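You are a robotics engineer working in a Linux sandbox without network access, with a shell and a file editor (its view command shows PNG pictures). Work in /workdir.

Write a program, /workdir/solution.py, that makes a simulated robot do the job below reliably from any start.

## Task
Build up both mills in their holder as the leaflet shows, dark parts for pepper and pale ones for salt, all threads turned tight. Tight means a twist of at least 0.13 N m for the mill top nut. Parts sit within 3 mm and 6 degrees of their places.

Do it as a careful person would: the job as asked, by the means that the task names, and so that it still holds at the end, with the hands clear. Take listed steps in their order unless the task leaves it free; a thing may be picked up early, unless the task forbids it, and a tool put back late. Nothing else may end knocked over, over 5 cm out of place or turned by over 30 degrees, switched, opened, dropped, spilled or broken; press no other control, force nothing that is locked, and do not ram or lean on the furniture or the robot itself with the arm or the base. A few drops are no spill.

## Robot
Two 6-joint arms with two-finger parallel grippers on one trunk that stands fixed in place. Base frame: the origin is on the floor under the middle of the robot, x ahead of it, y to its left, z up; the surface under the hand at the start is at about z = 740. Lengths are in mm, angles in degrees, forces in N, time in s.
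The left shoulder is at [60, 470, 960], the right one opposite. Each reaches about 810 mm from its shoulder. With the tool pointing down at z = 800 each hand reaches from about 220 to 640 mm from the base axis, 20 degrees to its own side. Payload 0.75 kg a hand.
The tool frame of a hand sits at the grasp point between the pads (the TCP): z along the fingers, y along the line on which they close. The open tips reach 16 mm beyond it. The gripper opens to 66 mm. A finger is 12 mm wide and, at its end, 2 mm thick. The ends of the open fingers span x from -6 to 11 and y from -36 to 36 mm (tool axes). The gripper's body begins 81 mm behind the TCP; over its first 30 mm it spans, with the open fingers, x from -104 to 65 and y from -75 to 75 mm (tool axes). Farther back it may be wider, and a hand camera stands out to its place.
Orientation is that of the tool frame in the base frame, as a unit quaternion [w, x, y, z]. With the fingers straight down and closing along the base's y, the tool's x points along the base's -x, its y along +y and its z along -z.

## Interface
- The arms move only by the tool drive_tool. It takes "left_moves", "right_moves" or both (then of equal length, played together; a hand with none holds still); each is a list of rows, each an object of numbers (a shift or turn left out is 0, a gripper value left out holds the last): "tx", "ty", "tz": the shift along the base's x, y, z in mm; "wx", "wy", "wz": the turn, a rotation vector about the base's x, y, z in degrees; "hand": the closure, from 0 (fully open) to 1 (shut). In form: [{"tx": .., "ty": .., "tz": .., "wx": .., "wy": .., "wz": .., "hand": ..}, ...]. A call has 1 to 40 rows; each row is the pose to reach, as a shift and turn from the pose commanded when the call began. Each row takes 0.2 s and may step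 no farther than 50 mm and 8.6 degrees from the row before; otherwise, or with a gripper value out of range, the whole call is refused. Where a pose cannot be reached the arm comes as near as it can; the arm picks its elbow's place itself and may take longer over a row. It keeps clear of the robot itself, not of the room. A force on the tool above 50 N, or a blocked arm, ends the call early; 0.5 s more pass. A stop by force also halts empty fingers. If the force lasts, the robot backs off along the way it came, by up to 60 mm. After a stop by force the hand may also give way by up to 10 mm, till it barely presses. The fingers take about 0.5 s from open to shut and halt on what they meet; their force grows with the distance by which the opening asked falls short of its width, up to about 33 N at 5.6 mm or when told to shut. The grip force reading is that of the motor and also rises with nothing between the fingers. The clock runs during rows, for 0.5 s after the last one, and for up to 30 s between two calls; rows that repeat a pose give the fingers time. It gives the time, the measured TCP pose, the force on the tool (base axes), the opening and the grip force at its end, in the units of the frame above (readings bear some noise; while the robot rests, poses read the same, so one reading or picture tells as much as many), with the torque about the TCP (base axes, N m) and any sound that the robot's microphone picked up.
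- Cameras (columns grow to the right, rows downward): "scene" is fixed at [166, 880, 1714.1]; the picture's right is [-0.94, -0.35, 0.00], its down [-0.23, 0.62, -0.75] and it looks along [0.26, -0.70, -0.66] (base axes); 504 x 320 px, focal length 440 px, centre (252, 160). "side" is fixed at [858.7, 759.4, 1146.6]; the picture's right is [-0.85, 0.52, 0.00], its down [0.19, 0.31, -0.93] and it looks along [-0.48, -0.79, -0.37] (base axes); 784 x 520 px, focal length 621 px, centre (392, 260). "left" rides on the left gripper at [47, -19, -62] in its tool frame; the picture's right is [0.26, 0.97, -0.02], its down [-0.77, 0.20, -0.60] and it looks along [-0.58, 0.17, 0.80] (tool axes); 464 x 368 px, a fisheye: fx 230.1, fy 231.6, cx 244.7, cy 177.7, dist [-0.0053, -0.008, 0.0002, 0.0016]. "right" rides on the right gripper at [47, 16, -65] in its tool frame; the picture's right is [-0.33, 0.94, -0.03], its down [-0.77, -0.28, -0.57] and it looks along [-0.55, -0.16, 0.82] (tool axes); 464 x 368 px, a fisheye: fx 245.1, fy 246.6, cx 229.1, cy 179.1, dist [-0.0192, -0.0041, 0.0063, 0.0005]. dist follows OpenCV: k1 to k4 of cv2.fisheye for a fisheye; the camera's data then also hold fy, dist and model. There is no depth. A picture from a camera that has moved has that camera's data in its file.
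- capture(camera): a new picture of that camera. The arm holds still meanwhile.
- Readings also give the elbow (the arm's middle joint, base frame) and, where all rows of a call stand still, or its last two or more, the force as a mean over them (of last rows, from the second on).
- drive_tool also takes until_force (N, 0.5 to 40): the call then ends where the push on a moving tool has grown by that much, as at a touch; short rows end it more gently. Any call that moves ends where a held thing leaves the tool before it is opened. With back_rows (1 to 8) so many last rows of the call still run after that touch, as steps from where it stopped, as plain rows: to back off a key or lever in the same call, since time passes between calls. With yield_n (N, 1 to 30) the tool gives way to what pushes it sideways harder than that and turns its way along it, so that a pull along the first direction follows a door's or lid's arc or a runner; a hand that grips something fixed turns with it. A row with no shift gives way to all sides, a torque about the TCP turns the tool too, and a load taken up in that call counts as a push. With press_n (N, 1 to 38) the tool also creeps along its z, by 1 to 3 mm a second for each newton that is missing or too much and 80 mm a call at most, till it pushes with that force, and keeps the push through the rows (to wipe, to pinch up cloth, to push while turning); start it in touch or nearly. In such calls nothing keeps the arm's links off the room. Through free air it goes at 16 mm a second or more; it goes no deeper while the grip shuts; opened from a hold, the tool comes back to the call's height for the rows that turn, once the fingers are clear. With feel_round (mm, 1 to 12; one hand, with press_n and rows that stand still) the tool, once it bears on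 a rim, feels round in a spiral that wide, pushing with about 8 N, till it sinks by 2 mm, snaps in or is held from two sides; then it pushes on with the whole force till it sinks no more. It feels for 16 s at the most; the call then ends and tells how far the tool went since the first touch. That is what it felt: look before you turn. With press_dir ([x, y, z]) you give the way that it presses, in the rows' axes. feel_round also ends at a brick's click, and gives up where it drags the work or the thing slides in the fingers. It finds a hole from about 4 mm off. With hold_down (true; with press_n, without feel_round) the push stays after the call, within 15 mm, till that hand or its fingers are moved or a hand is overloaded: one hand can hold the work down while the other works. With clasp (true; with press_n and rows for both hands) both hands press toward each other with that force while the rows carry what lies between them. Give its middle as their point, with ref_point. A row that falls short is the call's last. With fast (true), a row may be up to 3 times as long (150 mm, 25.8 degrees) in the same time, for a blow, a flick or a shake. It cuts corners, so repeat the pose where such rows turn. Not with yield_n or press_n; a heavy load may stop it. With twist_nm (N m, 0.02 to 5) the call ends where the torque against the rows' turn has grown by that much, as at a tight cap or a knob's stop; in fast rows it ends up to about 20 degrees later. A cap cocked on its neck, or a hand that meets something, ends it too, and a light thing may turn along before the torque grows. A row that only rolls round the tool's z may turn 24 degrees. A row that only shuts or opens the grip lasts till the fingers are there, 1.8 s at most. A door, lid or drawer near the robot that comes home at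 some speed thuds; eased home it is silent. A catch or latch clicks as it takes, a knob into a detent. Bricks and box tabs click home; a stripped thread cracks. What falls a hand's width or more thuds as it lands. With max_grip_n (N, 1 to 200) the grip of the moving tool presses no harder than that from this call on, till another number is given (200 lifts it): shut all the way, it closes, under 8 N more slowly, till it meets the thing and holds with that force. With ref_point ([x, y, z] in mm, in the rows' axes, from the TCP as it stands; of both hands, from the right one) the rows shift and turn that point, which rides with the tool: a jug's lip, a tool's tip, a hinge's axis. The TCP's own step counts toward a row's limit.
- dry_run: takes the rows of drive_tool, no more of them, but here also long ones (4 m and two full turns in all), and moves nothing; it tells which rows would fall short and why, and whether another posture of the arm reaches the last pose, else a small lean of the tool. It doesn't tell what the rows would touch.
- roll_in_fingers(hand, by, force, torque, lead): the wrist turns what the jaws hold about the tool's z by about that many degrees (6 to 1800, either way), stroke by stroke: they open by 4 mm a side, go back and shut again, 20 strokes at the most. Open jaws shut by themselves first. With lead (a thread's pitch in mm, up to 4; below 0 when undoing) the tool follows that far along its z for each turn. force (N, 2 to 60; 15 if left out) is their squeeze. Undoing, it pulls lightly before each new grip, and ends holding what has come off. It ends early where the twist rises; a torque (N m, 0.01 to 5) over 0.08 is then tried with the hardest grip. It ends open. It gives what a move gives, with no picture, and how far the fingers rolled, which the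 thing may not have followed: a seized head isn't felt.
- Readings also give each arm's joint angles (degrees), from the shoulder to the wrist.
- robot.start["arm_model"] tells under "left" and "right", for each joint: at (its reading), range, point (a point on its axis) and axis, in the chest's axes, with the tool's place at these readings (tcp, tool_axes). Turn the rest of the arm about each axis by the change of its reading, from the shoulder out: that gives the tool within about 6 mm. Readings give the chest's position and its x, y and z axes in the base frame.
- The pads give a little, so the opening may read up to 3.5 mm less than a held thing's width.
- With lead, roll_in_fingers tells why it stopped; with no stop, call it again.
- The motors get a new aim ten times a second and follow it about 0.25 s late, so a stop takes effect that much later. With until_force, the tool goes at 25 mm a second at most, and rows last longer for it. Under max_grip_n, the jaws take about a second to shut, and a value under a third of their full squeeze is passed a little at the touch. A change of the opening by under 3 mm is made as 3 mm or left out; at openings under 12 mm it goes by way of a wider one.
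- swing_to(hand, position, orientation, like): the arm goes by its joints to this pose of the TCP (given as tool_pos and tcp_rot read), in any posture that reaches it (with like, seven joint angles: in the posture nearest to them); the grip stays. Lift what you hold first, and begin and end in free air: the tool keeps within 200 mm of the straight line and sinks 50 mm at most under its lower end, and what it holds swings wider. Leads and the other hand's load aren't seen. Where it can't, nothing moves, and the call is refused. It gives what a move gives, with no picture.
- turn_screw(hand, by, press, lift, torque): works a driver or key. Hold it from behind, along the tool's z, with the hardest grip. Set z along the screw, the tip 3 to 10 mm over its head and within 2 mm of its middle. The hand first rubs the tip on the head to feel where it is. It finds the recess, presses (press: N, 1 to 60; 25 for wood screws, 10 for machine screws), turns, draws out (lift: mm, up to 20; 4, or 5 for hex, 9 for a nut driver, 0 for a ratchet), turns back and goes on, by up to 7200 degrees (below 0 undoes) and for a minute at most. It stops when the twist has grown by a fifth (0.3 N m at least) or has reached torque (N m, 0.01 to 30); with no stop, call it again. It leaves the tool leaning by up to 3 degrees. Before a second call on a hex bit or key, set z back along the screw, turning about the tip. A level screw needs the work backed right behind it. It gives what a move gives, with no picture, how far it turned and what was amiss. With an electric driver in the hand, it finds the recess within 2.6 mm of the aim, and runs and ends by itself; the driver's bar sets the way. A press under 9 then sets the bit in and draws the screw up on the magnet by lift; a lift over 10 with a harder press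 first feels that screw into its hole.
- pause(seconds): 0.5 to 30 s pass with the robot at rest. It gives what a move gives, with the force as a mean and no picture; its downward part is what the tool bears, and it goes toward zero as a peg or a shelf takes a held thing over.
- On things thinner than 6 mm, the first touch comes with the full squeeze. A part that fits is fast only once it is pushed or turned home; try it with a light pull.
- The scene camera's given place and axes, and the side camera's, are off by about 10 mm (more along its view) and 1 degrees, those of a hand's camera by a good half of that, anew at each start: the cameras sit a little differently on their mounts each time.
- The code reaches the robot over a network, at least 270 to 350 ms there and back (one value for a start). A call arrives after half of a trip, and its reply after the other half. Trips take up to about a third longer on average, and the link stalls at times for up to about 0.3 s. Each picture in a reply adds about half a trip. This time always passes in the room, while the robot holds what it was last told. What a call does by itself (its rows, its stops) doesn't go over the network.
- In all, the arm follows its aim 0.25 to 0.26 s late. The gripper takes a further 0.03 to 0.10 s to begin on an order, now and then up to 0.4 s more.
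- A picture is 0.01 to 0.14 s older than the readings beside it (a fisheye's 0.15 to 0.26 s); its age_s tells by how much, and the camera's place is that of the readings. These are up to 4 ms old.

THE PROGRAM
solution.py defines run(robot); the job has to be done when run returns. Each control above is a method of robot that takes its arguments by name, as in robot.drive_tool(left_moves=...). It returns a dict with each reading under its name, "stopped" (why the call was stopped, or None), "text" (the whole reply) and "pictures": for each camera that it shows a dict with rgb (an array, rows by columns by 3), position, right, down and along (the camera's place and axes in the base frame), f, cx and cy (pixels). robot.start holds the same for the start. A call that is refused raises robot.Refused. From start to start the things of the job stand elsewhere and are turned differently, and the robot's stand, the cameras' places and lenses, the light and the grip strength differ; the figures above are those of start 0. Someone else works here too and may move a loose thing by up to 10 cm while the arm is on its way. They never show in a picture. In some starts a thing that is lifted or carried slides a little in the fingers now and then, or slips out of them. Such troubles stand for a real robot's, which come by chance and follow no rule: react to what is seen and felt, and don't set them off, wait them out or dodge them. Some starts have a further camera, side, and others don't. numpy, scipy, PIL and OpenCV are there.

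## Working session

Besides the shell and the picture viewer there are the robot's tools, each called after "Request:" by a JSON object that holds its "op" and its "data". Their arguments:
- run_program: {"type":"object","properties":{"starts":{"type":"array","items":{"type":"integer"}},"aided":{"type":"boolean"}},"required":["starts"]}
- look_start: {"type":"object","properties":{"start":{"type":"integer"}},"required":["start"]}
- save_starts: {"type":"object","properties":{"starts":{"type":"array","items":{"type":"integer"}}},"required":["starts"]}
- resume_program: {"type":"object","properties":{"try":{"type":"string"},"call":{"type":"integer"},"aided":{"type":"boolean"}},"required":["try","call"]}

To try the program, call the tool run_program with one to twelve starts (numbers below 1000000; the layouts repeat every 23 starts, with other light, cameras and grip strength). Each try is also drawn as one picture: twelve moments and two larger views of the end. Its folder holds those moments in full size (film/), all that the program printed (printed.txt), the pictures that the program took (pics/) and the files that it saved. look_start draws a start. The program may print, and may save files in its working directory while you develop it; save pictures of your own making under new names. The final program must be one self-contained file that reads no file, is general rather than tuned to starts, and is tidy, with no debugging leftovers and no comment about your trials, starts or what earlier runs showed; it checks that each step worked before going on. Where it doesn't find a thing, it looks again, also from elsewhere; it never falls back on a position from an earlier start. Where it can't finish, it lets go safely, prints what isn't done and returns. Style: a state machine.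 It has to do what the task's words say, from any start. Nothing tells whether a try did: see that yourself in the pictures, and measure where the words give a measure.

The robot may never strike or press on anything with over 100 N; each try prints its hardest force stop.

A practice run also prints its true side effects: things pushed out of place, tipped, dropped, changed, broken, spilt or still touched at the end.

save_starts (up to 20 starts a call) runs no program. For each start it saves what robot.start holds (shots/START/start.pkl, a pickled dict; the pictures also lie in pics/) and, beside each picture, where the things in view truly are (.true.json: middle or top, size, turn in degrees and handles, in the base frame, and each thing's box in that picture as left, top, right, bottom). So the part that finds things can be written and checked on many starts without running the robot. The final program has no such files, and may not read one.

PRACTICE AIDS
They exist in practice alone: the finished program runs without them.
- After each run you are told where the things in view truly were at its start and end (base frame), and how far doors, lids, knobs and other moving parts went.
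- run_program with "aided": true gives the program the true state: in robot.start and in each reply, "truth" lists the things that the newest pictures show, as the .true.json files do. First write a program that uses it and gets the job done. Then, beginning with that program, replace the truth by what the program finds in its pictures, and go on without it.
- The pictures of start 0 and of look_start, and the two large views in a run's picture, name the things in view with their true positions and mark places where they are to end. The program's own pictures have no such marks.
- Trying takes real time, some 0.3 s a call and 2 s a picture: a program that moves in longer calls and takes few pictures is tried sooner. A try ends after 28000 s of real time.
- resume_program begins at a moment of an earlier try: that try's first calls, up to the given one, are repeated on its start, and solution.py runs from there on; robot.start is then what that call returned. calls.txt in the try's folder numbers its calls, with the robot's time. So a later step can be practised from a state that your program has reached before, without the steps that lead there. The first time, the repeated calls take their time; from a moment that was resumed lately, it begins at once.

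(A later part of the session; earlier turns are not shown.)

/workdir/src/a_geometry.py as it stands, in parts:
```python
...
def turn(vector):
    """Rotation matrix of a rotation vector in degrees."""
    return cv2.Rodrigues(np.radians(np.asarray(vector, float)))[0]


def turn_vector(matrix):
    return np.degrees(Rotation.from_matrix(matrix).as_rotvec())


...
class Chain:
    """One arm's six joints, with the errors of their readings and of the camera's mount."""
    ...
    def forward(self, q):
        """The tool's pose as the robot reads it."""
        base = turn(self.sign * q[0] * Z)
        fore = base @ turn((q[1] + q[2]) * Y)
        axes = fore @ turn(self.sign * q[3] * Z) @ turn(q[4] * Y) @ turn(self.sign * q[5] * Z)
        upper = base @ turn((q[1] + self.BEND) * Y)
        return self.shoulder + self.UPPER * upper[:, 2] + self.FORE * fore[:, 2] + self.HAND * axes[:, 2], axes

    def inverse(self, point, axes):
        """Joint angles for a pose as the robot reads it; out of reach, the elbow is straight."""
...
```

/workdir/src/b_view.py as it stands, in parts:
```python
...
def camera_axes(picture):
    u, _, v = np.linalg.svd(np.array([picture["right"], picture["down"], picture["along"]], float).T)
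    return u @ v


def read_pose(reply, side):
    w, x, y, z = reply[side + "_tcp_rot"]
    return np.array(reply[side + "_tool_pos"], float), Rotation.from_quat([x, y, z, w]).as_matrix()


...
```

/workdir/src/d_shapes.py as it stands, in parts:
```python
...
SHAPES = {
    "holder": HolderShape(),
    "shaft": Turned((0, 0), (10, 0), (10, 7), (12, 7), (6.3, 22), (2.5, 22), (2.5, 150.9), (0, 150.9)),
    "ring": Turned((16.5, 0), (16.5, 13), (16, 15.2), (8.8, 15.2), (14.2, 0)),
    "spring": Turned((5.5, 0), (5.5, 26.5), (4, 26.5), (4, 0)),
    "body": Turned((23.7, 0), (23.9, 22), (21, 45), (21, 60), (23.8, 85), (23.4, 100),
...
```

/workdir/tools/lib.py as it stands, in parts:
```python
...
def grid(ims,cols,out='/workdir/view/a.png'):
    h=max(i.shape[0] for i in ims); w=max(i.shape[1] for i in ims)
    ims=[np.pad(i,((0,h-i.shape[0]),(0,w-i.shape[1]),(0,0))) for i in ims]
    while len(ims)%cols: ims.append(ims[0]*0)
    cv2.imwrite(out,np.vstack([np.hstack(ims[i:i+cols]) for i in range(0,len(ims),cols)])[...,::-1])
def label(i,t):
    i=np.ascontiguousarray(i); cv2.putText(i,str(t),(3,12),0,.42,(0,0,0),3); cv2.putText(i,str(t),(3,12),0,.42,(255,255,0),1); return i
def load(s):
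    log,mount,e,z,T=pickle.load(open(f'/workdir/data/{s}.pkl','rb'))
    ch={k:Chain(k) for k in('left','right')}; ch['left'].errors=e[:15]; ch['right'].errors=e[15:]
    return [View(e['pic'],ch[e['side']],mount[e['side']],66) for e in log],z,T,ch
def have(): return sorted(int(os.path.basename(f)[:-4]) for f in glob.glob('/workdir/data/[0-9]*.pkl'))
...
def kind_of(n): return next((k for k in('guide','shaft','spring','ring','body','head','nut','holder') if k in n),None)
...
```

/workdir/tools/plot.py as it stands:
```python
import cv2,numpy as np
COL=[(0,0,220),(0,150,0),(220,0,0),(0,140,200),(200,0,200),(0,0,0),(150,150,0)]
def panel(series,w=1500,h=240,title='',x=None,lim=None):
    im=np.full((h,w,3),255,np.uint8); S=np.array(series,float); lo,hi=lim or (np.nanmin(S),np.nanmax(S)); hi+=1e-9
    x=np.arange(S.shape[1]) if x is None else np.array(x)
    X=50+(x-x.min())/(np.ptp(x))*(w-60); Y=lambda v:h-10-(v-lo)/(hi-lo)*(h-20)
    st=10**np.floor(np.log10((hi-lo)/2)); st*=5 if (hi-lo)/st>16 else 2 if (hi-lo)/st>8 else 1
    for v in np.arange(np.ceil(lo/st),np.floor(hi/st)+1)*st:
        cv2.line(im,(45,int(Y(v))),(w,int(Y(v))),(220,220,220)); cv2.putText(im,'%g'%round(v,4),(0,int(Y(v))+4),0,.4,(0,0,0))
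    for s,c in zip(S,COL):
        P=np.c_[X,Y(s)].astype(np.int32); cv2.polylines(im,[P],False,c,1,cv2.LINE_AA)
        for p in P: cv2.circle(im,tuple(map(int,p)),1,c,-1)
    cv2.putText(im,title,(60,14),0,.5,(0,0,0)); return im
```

View /workdir/view/a.png

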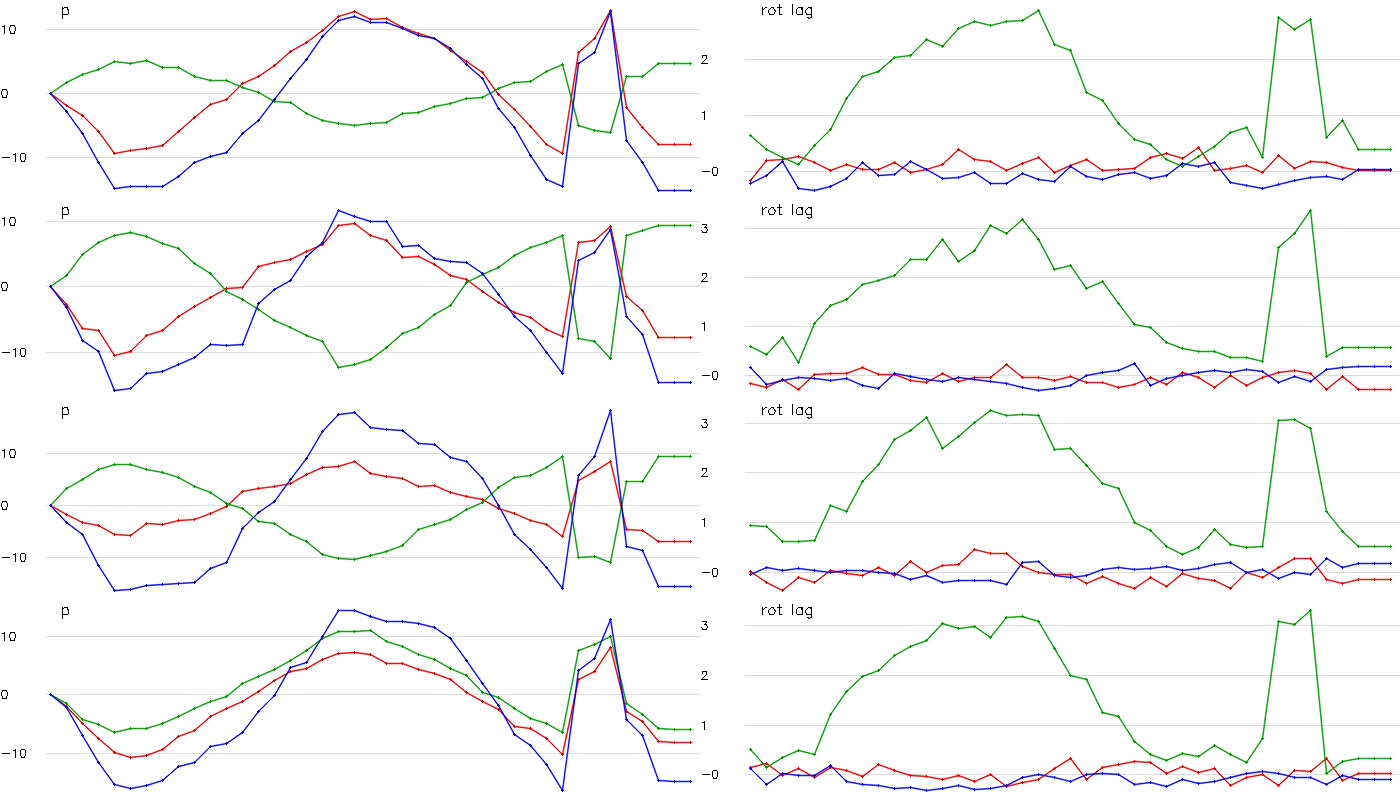

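```bash
cd /workdir && python3 - <<'E'
import sys; sys.path.insert(0,'tools')
from lib import *
np.set_printoptions(precision=3)
for f in('runs/005_start5/log.pkl','runs/005_start2/log.pkl'):
  L=pickle.load(open(f,'rb'))
  print({tuple(e.keys()) for e in L}, list(L[0]['read'].keys()))
  for side in('left','right'):
    ch=Chain(side); R=[];M=[];last=None
    for e in L:
        if e['side']!=side: continue
        if 'read' in e and 'pic' not in e:
            r=e['read']; q=np.delete(r[side+'_joint angles'],2); p,A=read_pose(r,side); p2,A2=ch.forward(q); last=p,A,p2,A2
            R.append(np.r_[p-p2,turn_vector(A@A2.T),ch.inverse(p,A)-q])
        if 'pic' in e and last:
            p,A,p2,A2=last; C=camera_axes(e['pic']); M.append(np.r_[(e['pic']['position']-p)@C,(e['pic']['position']-p2)@C,turn_vector(A.T@C),turn_vector(A2.T@C)])
    print(side,np.mean(R,0),'\n',np.std(R,0),'\n',np.std(M,0))
print({k:v for k,v in e['pic'].items() if k!='rgb'} if 'pic' in e else [ {k:v for k,v in x['pic'].items() if k!='rgb'} for x in L if 'pic' in x][0])
E
```

```text
{('side', 'pic', 'truth', 'read'), ('side', 'cp', 'cR', 'read')} ['stopped', 'text', 'time_s', 'left_tool_pos', 'left_tcp_rot', 'left_contact_force', 'left_mean force', 'left_moment', 'left_finger_gap', 'left_finger_force', 'left_joint angles', 'left_elbow', 'right_tool_pos', 'right_tcp_rot', 'right_contact_force', 'right_mean force', 'right_moment', 'right_finger_gap', 'right_finger_force', 'right_joint angles', 'right_elbow', "left joints allow a turn about the tool's z of", 'chest position', 'chest axes', 'truth']
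left [ 0.072 -0.038  0.325 -0.021 -0.047  0.044  0.008 -0.033 -0.015 -0.017 -0.002  0.065] 
 [0.194 0.277 0.295 0.076 0.055 0.049 0.039 0.046 0.078 0.074 0.068 0.067] 
 [0.215 0.154 0.149 0.256 0.255 0.229 0.061 0.055 0.042 0.043 0.05  0.047]
right [ 0.126  0.032  0.252  0.026 -0.038 -0.038 -0.009 -0.017 -0.023  0.006 -0.003  0.03 ] 
 [0.248 0.255 0.31  0.051 0.058 0.065 0.043 0.038 0.071 0.056 0.075 0.063] 
 [0.147 0.152 0.181 0.278 0.238 0.229 0.056 0.048 0.04  0.048 0.043 0.046]
{('side', 'pic', 'truth', 'read'), ('side', 'cp', 'cR', 'read')} ['stopped', 'text', 'time_s', 'left_tool_pos', 'left_tcp_rot', 'left_contact_force', 'left_mean force', 'left_moment', 'left_finger_gap', 'left_finger_force', 'left_joint angles', 'left_elbow', 'right_tool_pos', 'right_tcp_rot', 'right_contact_force', 'right_mean force', 'right_moment', 'right_finger_gap', 'right_finger_force', 'right_joint angles', 'right_elbow', "left joints allow a turn about the tool's z of", 'chest position', 'chest axes', 'truth']
left [ 0.046 -0.016  0.299 -0.013 -0.059  0.044  0.012 -0.033 -0.012 -0.032 -0.008  0.075] 
 [0.31  0.219 0.265 0.048 0.067 0.059 0.034 0.043 0.083 0.071 0.067 0.079] 
 [0.137 0.148 0.143 0.238 0.268 0.239 0.053 0.049 0.049 0.047 0.045 0.043]
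right [ 0.012 -0.066  0.245  0.011 -0.031 -0.056 -0.003 -0.025 -0.005 -0.02   0.004  0.063] 
 [0.174 0.273 0.309 0.063 0.061 0.048 0.042 0.049 0.078 0.068 0.081 0.072] 
 [0.129 0.145 0.171 0.233 0.274 0.233 0.05  0.063 0.044 0.053 0.044 0.03 ]
{'position': array([ 317.7, -259.3, 1060.9]), 'right': array([-0.113,  0.948, -0.299]), 'down': array([0.779, 0.271, 0.566]), 'along': array([ 0.617, -0.17 , -0.768]), 'f': 241.8, 'cx': 238.9, 'cy': 182.3, 'fy': 243.3, 'dist': array([-0.01 , -0.001,  0.004,  0.001]), 'model': 'fisheye', 'age_s': 0.177}
```

```bash
cd /workdir && sed -n '/^def run/,$p' runs/008_start5/solution.py; sed -n '/^def run/,$p' runs/007_start5/solution.py; python3 - <<'E'
import sys; sys.path.insert(0,'tools')
from lib import *
np.set_printoptions(precision=3)
for f in('runs/010_start5/log.pkl','runs/011_start5/log.pkl'):
  L=pickle.load(open(f,'rb'))
  for side in('left','right'):
    ch=Chain(side); R=[]
    for e in L:
        if e['side']==side and 'read' in e and 'pic' not in e:
            r=e['read']; q=np.delete(r[side+'_joint angles'],2); p,A=read_pose(r,side); p2,A2=ch.forward(q)
            R.append(np.r_[p-p2,turn_vector(A@A2.T),ch.inverse(p,A)-q])
    if R: print(side,np.std(R,0))
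print(pickle.load(open('runs/008_start5/out.pkl','rb'))[3])
E
```

```text
def run(robot):
    t0=time.time()
    L=Arm(robot,'left'); R=Arm(robot,'right')
    swing(L,[300,330,1000],DOWN)
    swing(R,[330,-150,1000],DOWN)
    A=R; p=np.array([380,-40,930.]); Q=ori(30,35); Z=np.array([0,0,1.])
    A.move(p,Q,hold=1); out=[]
    def rec(j): out.append((j,ik(A.side,A.p,A.R),qr(A),A.q(),A.pos()-A.p,A.last['right_contact_force'],A.last['time_s']))
    for i in range(30): A.rows([(p+25*Z,Q),(p+25*Z,Q),(p+12*Z,Q),(p,Q),(p,Q)]); rec(0)
    for i in range(25): A.rows([(p,Q)]*2); rec(1)
    for i in range(30): A.rows([(p+.01*Z,Q),(p,Q)]); rec(2)
    for i in range(25): A.rows([(p+25*Z,Q),(p+25*Z,Q)]+[(p+h*Z,Q) for h in(12,6,4,3,2,1.5,1,.6,.3,.1,0)]); rec(3)
    for i in range(20):
        A.rows([(p+25*Z,Q)]); A.rows([(p,Q)],until_force=40); rec(4)
    for i in range(40): A.rows([(p-i*Z,Q)]); rec(5)
    pickle.dump(out,open('out.pkl','wb')); print(time.time()-t0,len(out))
def run(robot):
    t0=time.time()
    L=Arm(robot,'left'); R=Arm(robot,'right')
    swing(L,[300,330,1000],DOWN)
    swing(R,[330,-150,1000],DOWN)
    A=R
    A.move([380,-40,930],ori(30,35),hold=1)
    q0=ik(A.side,A.p,A.R); out=[]
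    for j,amp,st in((0,.5,.04),(1,1.4,.08),(2,1.4,.08),(3,.8,.06),(4,.8,.06),(5,.8,.08)):
        for d in np.r_[np.arange(0,amp,st),np.arange(amp,-amp,-st),np.arange(-amp,0.001,st)]:
            q=q0.copy(); q[j]+=d
            A.rows([fk(A.side,q)]); out.append((j,q,qr(A),A.q(),A.pos(),A.last['right_contact_force'],A.last['right_moment']))
    pickle.dump(out,open('out.pkl','wb')); print(time.time()-t0,len(out))
left [0.224 0.296 0.315 0.058 0.078 0.062 0.039 0.049 0.068 0.114 0.087 0.119]
right [0.2   0.261 0.314 0.055 0.066 0.066 0.035 0.042 0.072 0.064 0.077 0.069]
left [0. 0. 0. 0. 0. 0. 0. 0. 0. 0. 0. 0.]
right [0.231 0.256 0.266 0.048 0.059 0.05  0.032 0.037 0.059 0.084 0.081 0.094]
(0, array([ 59.369,  20.523,  94.366, -27.837,  37.043,  47.603]), array([ 59.438,  20.746,  94.48 , -27.628,  37.418,  47.535]), array([ 59.4,  20.8,  94.5, -27.5,  37.3,  47.3]), array([-1.4, -1.3, -3.5]), [-0.3, -0.4, 4.5], 12.8)
```

```bash
cd /workdir && python3 - <<'E'
import sys; sys.path.insert(0,'tools')
from lib import *
from plot import panel
O=pickle.load(open('runs/008_start5/out.pkl','rb')); ch=Chain('right')
B=turn(59*Z)
P=np.array([o[4] for o in O])@B; R=np.array([turn_vector(ch.forward(o[2])[1]@ch.forward(o[1])[1].T) for o in O])@B; Q=np.array([o[2]-o[1] for o in O])
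cv2.imwrite('view/a.png',np.vstack([panel(P.T,w=1300,title='pos lag'),panel(R.T,w=1300,title='rot lag'),panel(Q.T[:3],w=1300,title='q lag')]))
E
```

```text
(no output)
```

View /workdir/view/a.png

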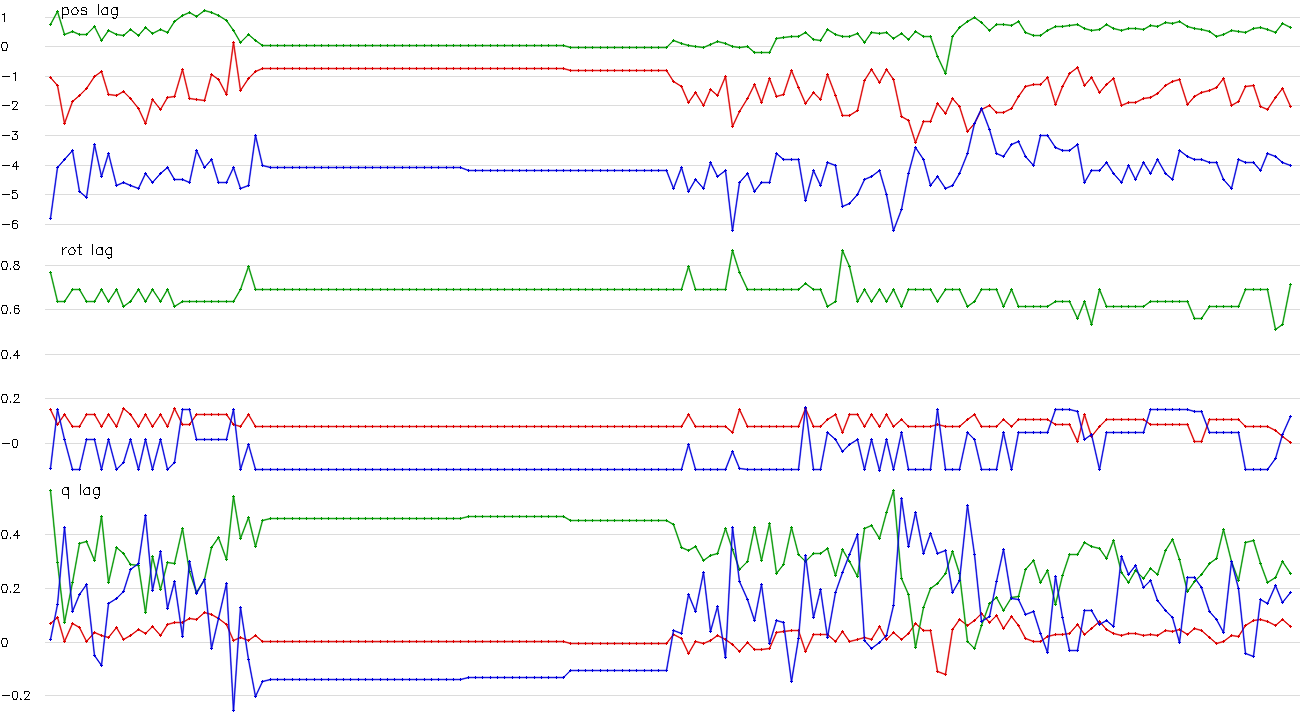

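```bash
cd /workdir && ls shots | tr '\n' ' '; ls shots/5 shots/5/pics; python3 - <<'E'
import json,glob,numpy as np
for s in sorted(int(d.split('/')[1]) for d in glob.glob('shots/*')):
    T=[]
    for f in glob.glob(f'shots/{s}/**/*.true.json',recursive=True):
        J=json.load(open(f)); J=J if isinstance(J,list) else J.get('things',J)
        for t in J:
            if not any(t['name']==u['name'] and t['centre']==u['centre'] for u in T): T.append(t)
    json.dump(T,open(f'data/layout{s}.json','w')); print(s,len(T),end='; ')
print(T[-1])
E
```

```text
0 1 10 11 12 13 14 16 17 18 19 2 20 21 22 23 24 25 26 27 28 3 38 5 6 7 8 9 shots/5:
pics
start.pkl

shots/5/pics:
000_left.json
000_left.png
000_left.true.json
000_right.json
000_right.png
000_right.true.json
000_scene.json
000_scene.png
000_scene.true.json
000_side.json
000_side.png
000_side.true.json
0 16; 1 16; 2 16; 3 16; 5 16; 6 16; 7 16; 8 16; 9 16; 10 16; 11 16; 12 16; 13 16; 14 16; 16 16; 17 16; 18 16; 19 16; 20 16; 21 16; 22 16; 23 16; 24 16; 25 16; 26 16; 27 16; 28 16; 38 16; {'name': 'parts board', 'centre': [518.0, -272.0, 742.0], 'size': [222.0, 226.0, 21.0], 'yaw': -77.0, 'tilt': 0, 'foot_top_z': [732.0, 753.0], 'box': [381, 185, 484, 254]}
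```

```bash
cd /workdir && cat > /tmp/lay.py <<'E'
import sys; sys.path.insert(0,'tools')
from lib import *
o=[]
for s in [0,1,2,3,27,5,6,7,8,9,10,11,12,13,14,38,16,17,18,19,20,21,22,23]:
    T=json.load(open(f'data/layout{s}.json'))
    if s in have(): T=pickle.load(open(f'/workdir/data/{s}.pkl','rb'))[4]
    im=np.full((210,380,3),255,np.uint8); k=1/3
    P=lambda c:(int((520-c[1])*k),int((800-c[0])*k))
    for y in(470,-470):
        for r in(590,740): cv2.circle(im,P((60,y)),int(r*k),(210,210,255),1)
    for t in T[::-1]:
        kk=kind_of(t['name'])
        if kk in(None,'holder') or t.get('tilt',0)>40:
            c=np.array(t['centre'])+(np.array([(1,1,0),(1,-1,0),(-1,-1,0),(-1,1,0)])*t['size']/2)@turn(t['yaw']*Z).T
            cv2.polylines(im,[np.array([P(x) for x in c])],True,(0,0,0) if kk else (120,180,120))
        else: cv2.circle(im,P(t['centre']),int(SHAPES[kk].radius*k+.5),dict(shaft=(255,0,0),ring=(0,0,255),spring=(0,0,0),body=(120,60,0),guide=(220,180,0),head=(200,100,200),nut=(0,160,160))[kk],-1)
    o.append(label(im,s))
grid(o,4)
E
python3 /tmp/lay.py
```

```text
(no output)
```

View /workdir/view/a.png

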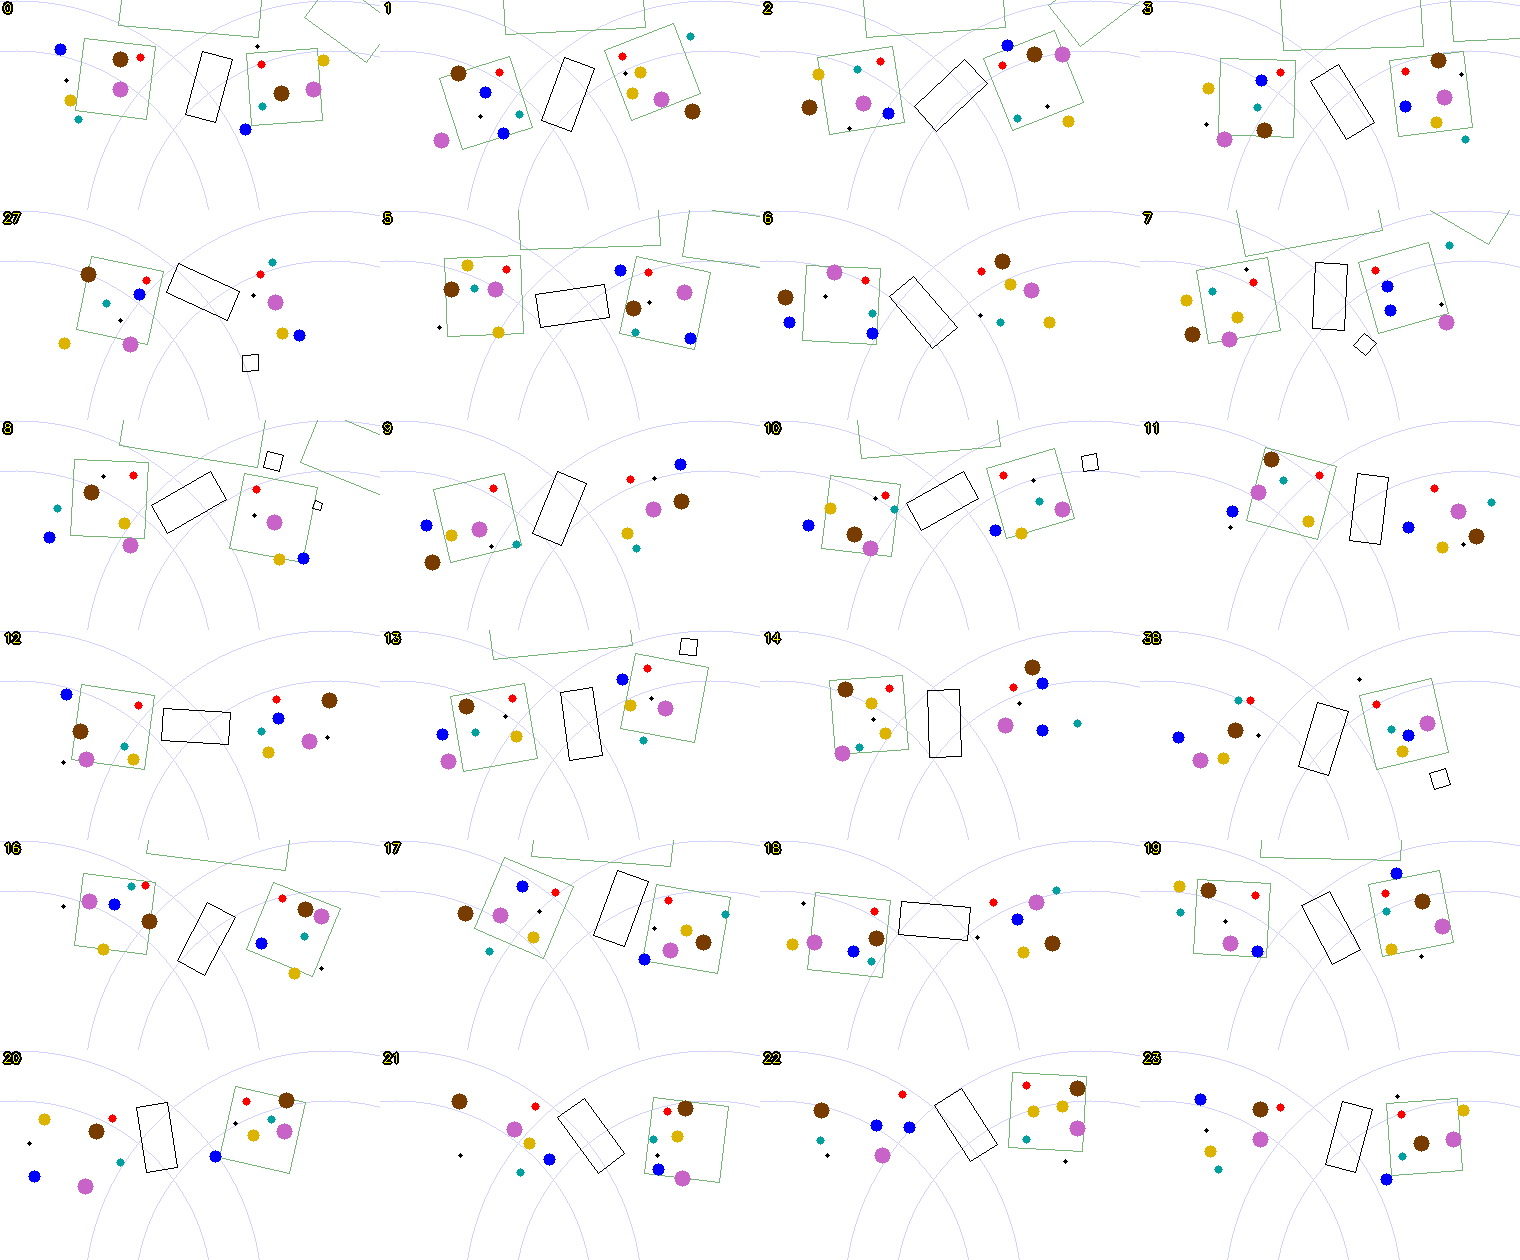

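```bash
cd /workdir && sed -n '/^def run/,$p' runs/011_start5/solution.py | cut -c1-220; cut -c1-200 runs/011_start5/printed.txt | head -30
```

```text
def run(robot):
    t0=time.time()
    L=Arm(robot,'left'); R=Arm(robot,'right')
    swing(L,[300,280,1000],DOWN); swing(R,[300,-280,1000],DOWN)
    def look(A,tag):
        A.last=robot.pause(seconds=.5); c=A.snap(); LOG[-1]['tag']=tag
        print(tag,[(t['centre'],t['yaw'],t['size']) for t in c['truth'] if 'holder' in t['name']])
    try:
        jmove(L,[440,60,850],ori(-70,30))
        c=W(512+54*np.cos(np.radians(-82)),-58+54*np.sin(np.radians(-82)),760)
        Q=ori(38,15); g=c-16*Q[:,2]-2.5*Q[:,0]
        jmove(R,g+80*Z,Q,hand=.6); lmove(R,g+15*Z,Q,2); look(L,'above'); look(R,'own')
        for i in range(4): R.move(R.p-6*Z); R.show(); print(tru(R)[0]-g)
        look(L,'in')
        for i in range(8):
            R.move(R.p+[-8,0,0]); R.show()
            if np.linalg.norm(R.pos()-R.p)>22: break
        look(L,'drag')
        if np.linalg.norm(R.pos()-R.p)<22:
            R.move(R.p+[-70,0,0],step=10); R.show(); look(L,'drag2')
        R.move(R.pos()); R.move(R.p+60*Z); look(L,'end')
    finally: save(); print(time.time()-t0)
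[]
[]
above [([512.0, -58.0, 746.0], -82.0, [209.0, 99.0, 30.0])]
own [([512.0, -58.0, 746.0], -82.0, [209.0, 99.0, 30.0])]
 t 19.3 cmd [ 522.8 -110.2  796.3] err [-4.  -3.1 -6. ] [-0.5  0.7  0.1] dq [-0.01  0.11  0.89  0.05 -0.11 -0.12] F [-4.6, -2.9, 3.4] gap 26.0 0.1 
[ 0.06 -0.37 10.61]
 t 20.5 cmd [ 522.8 -110.2  790.3] err [-4.1 -3.1 -7.1] [-0.6  0.8  0.1] dq [-0.02  0.28  0.77  0.11 -0.05 -0.16] F [-5.0, -4.0, 3.0] gap 26.0 0.1 
[-0.08 -0.31  3.49]
 t 21.7 cmd [ 522.8 -110.2  784.3] err [-3.6 -2.8 -5.5] [-0.5  0.6 -0. ] dq [ 0.01  0.12  0.79 -0.03 -0.14  0.06] F [-3.7, -3.0, 4.7] gap 26.0 0.0 
[ 0.39  0.06 -0.93]
 t 22.9 cmd [ 522.8 -110.2  778.3] err [-4.  -3.5 -4.1] [-0.7  0.8 -0. ] dq [-0.02 -0.03  0.73 -0.08  0.33  0.08] F [-8.3, -6.6, 8.0] gap 26.0 0.0 
[-0.03 -0.63 -5.52]
in [([512.0, -58.0, 746.0], -82.0, [209.0, 99.0, 30.0])]
 t 25.9 cmd [ 514.8 -110.2  778.3] err [ 4.3 -3.4 -3.9] [ 0.  -0.2 -0.1] dq [-0.53  0.58 -0.26  0.06 -0.48 -0.45] F [13.4, 8.0, 3.3] gap 26.2 0.5 
 t 27.2 cmd [ 506.8 -110.2  778.3] err [ 5.7 -5.  -3.9] [ 0.1 -0.3 -0.3] dq [-0.75  0.54 -0.15  0.08 -0.66 -0.58] F [13.3, 8.5, 3.1] gap 26.2 0.5 
 t 28.4 cmd [ 498.8 -110.2  778.3] err [ 7.7 -6.6 -3.6] [ 0.2 -0.2 -1.2] dq [-0.99  0.59 -0.3  -0.04 -0.57  0.23] F [14.7, 8.5, 2.4] gap 25.7 0.0 
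 t 29.6 cmd [ 490.8 -110.2  778.3] err [ 9.5 -7.6 -3.7] [ 0.2 -0.1 -1.7] dq [-1.18  0.73 -0.54 -0.08 -0.45  0.57] F [13.8, 7.6, 2.9] gap 25.7 0.0 
 t 30.8 cmd [ 482.8 -110.2  778.3] err [ 9.9 -8.2 -3.7] [ 0.2 -0.1 -1.7] dq [-1.28  0.7  -0.47 -0.04 -0.49  0.44] F [13.5, 7.4, 3.0] gap 25.7 0.0 
 t 32.0 cmd [ 474.8 -110.2  778.3] err [ 9.1 -8.2 -3.8] [ 0.4 -0.1 -1.8] dq [-1.28  0.57 -0.17  0.1  -0.71  0.46] F [13.7, 6.3, 3.4] gap 25.7 0.1 
 t 33.3 cmd [ 466.8 -110.2  778.3] err [ 8.9 -8.2 -3.8] [ 0.4 -0.1 -1.8] dq [-1.28  0.53 -0.08  0.1  -0.76  0.46] F [11.2, 7.9, 4.2] gap 25.7 0.0 
 t 34.5 cmd [ 458.8 -110.2  778.3] err [ 9.1 -7.9 -3.9] [ 0.2 -0.  -1.6] dq [-1.27  0.65 -0.32  0.04 -0.49  0.29] F [11.7, 7.3, 2.3] gap 25.7 0.0 
drag [([479.0, -63.0, 746.0], -98.0, [209.0, 99.0, 30.0])]
 t 38.7 cmd [ 388.8 -110.2  778.3] err [ 8.6 -6.6 -4.1] [ 0.2 -0.  -1.6] dq [-1.26  0.64 -0.12 -0.07 -0.66  0.41] F [10.7, 7.7, 2.1] gap 25.8 0.1 
drag2 [([423.0, -68.0, 746.0], -114.0, [209.0, 99.0, 30.0])]
end [([422.0, -69.0, 746.0], -114.0, [209.0, 99.0, 30.0])]
36.08330249786377
```

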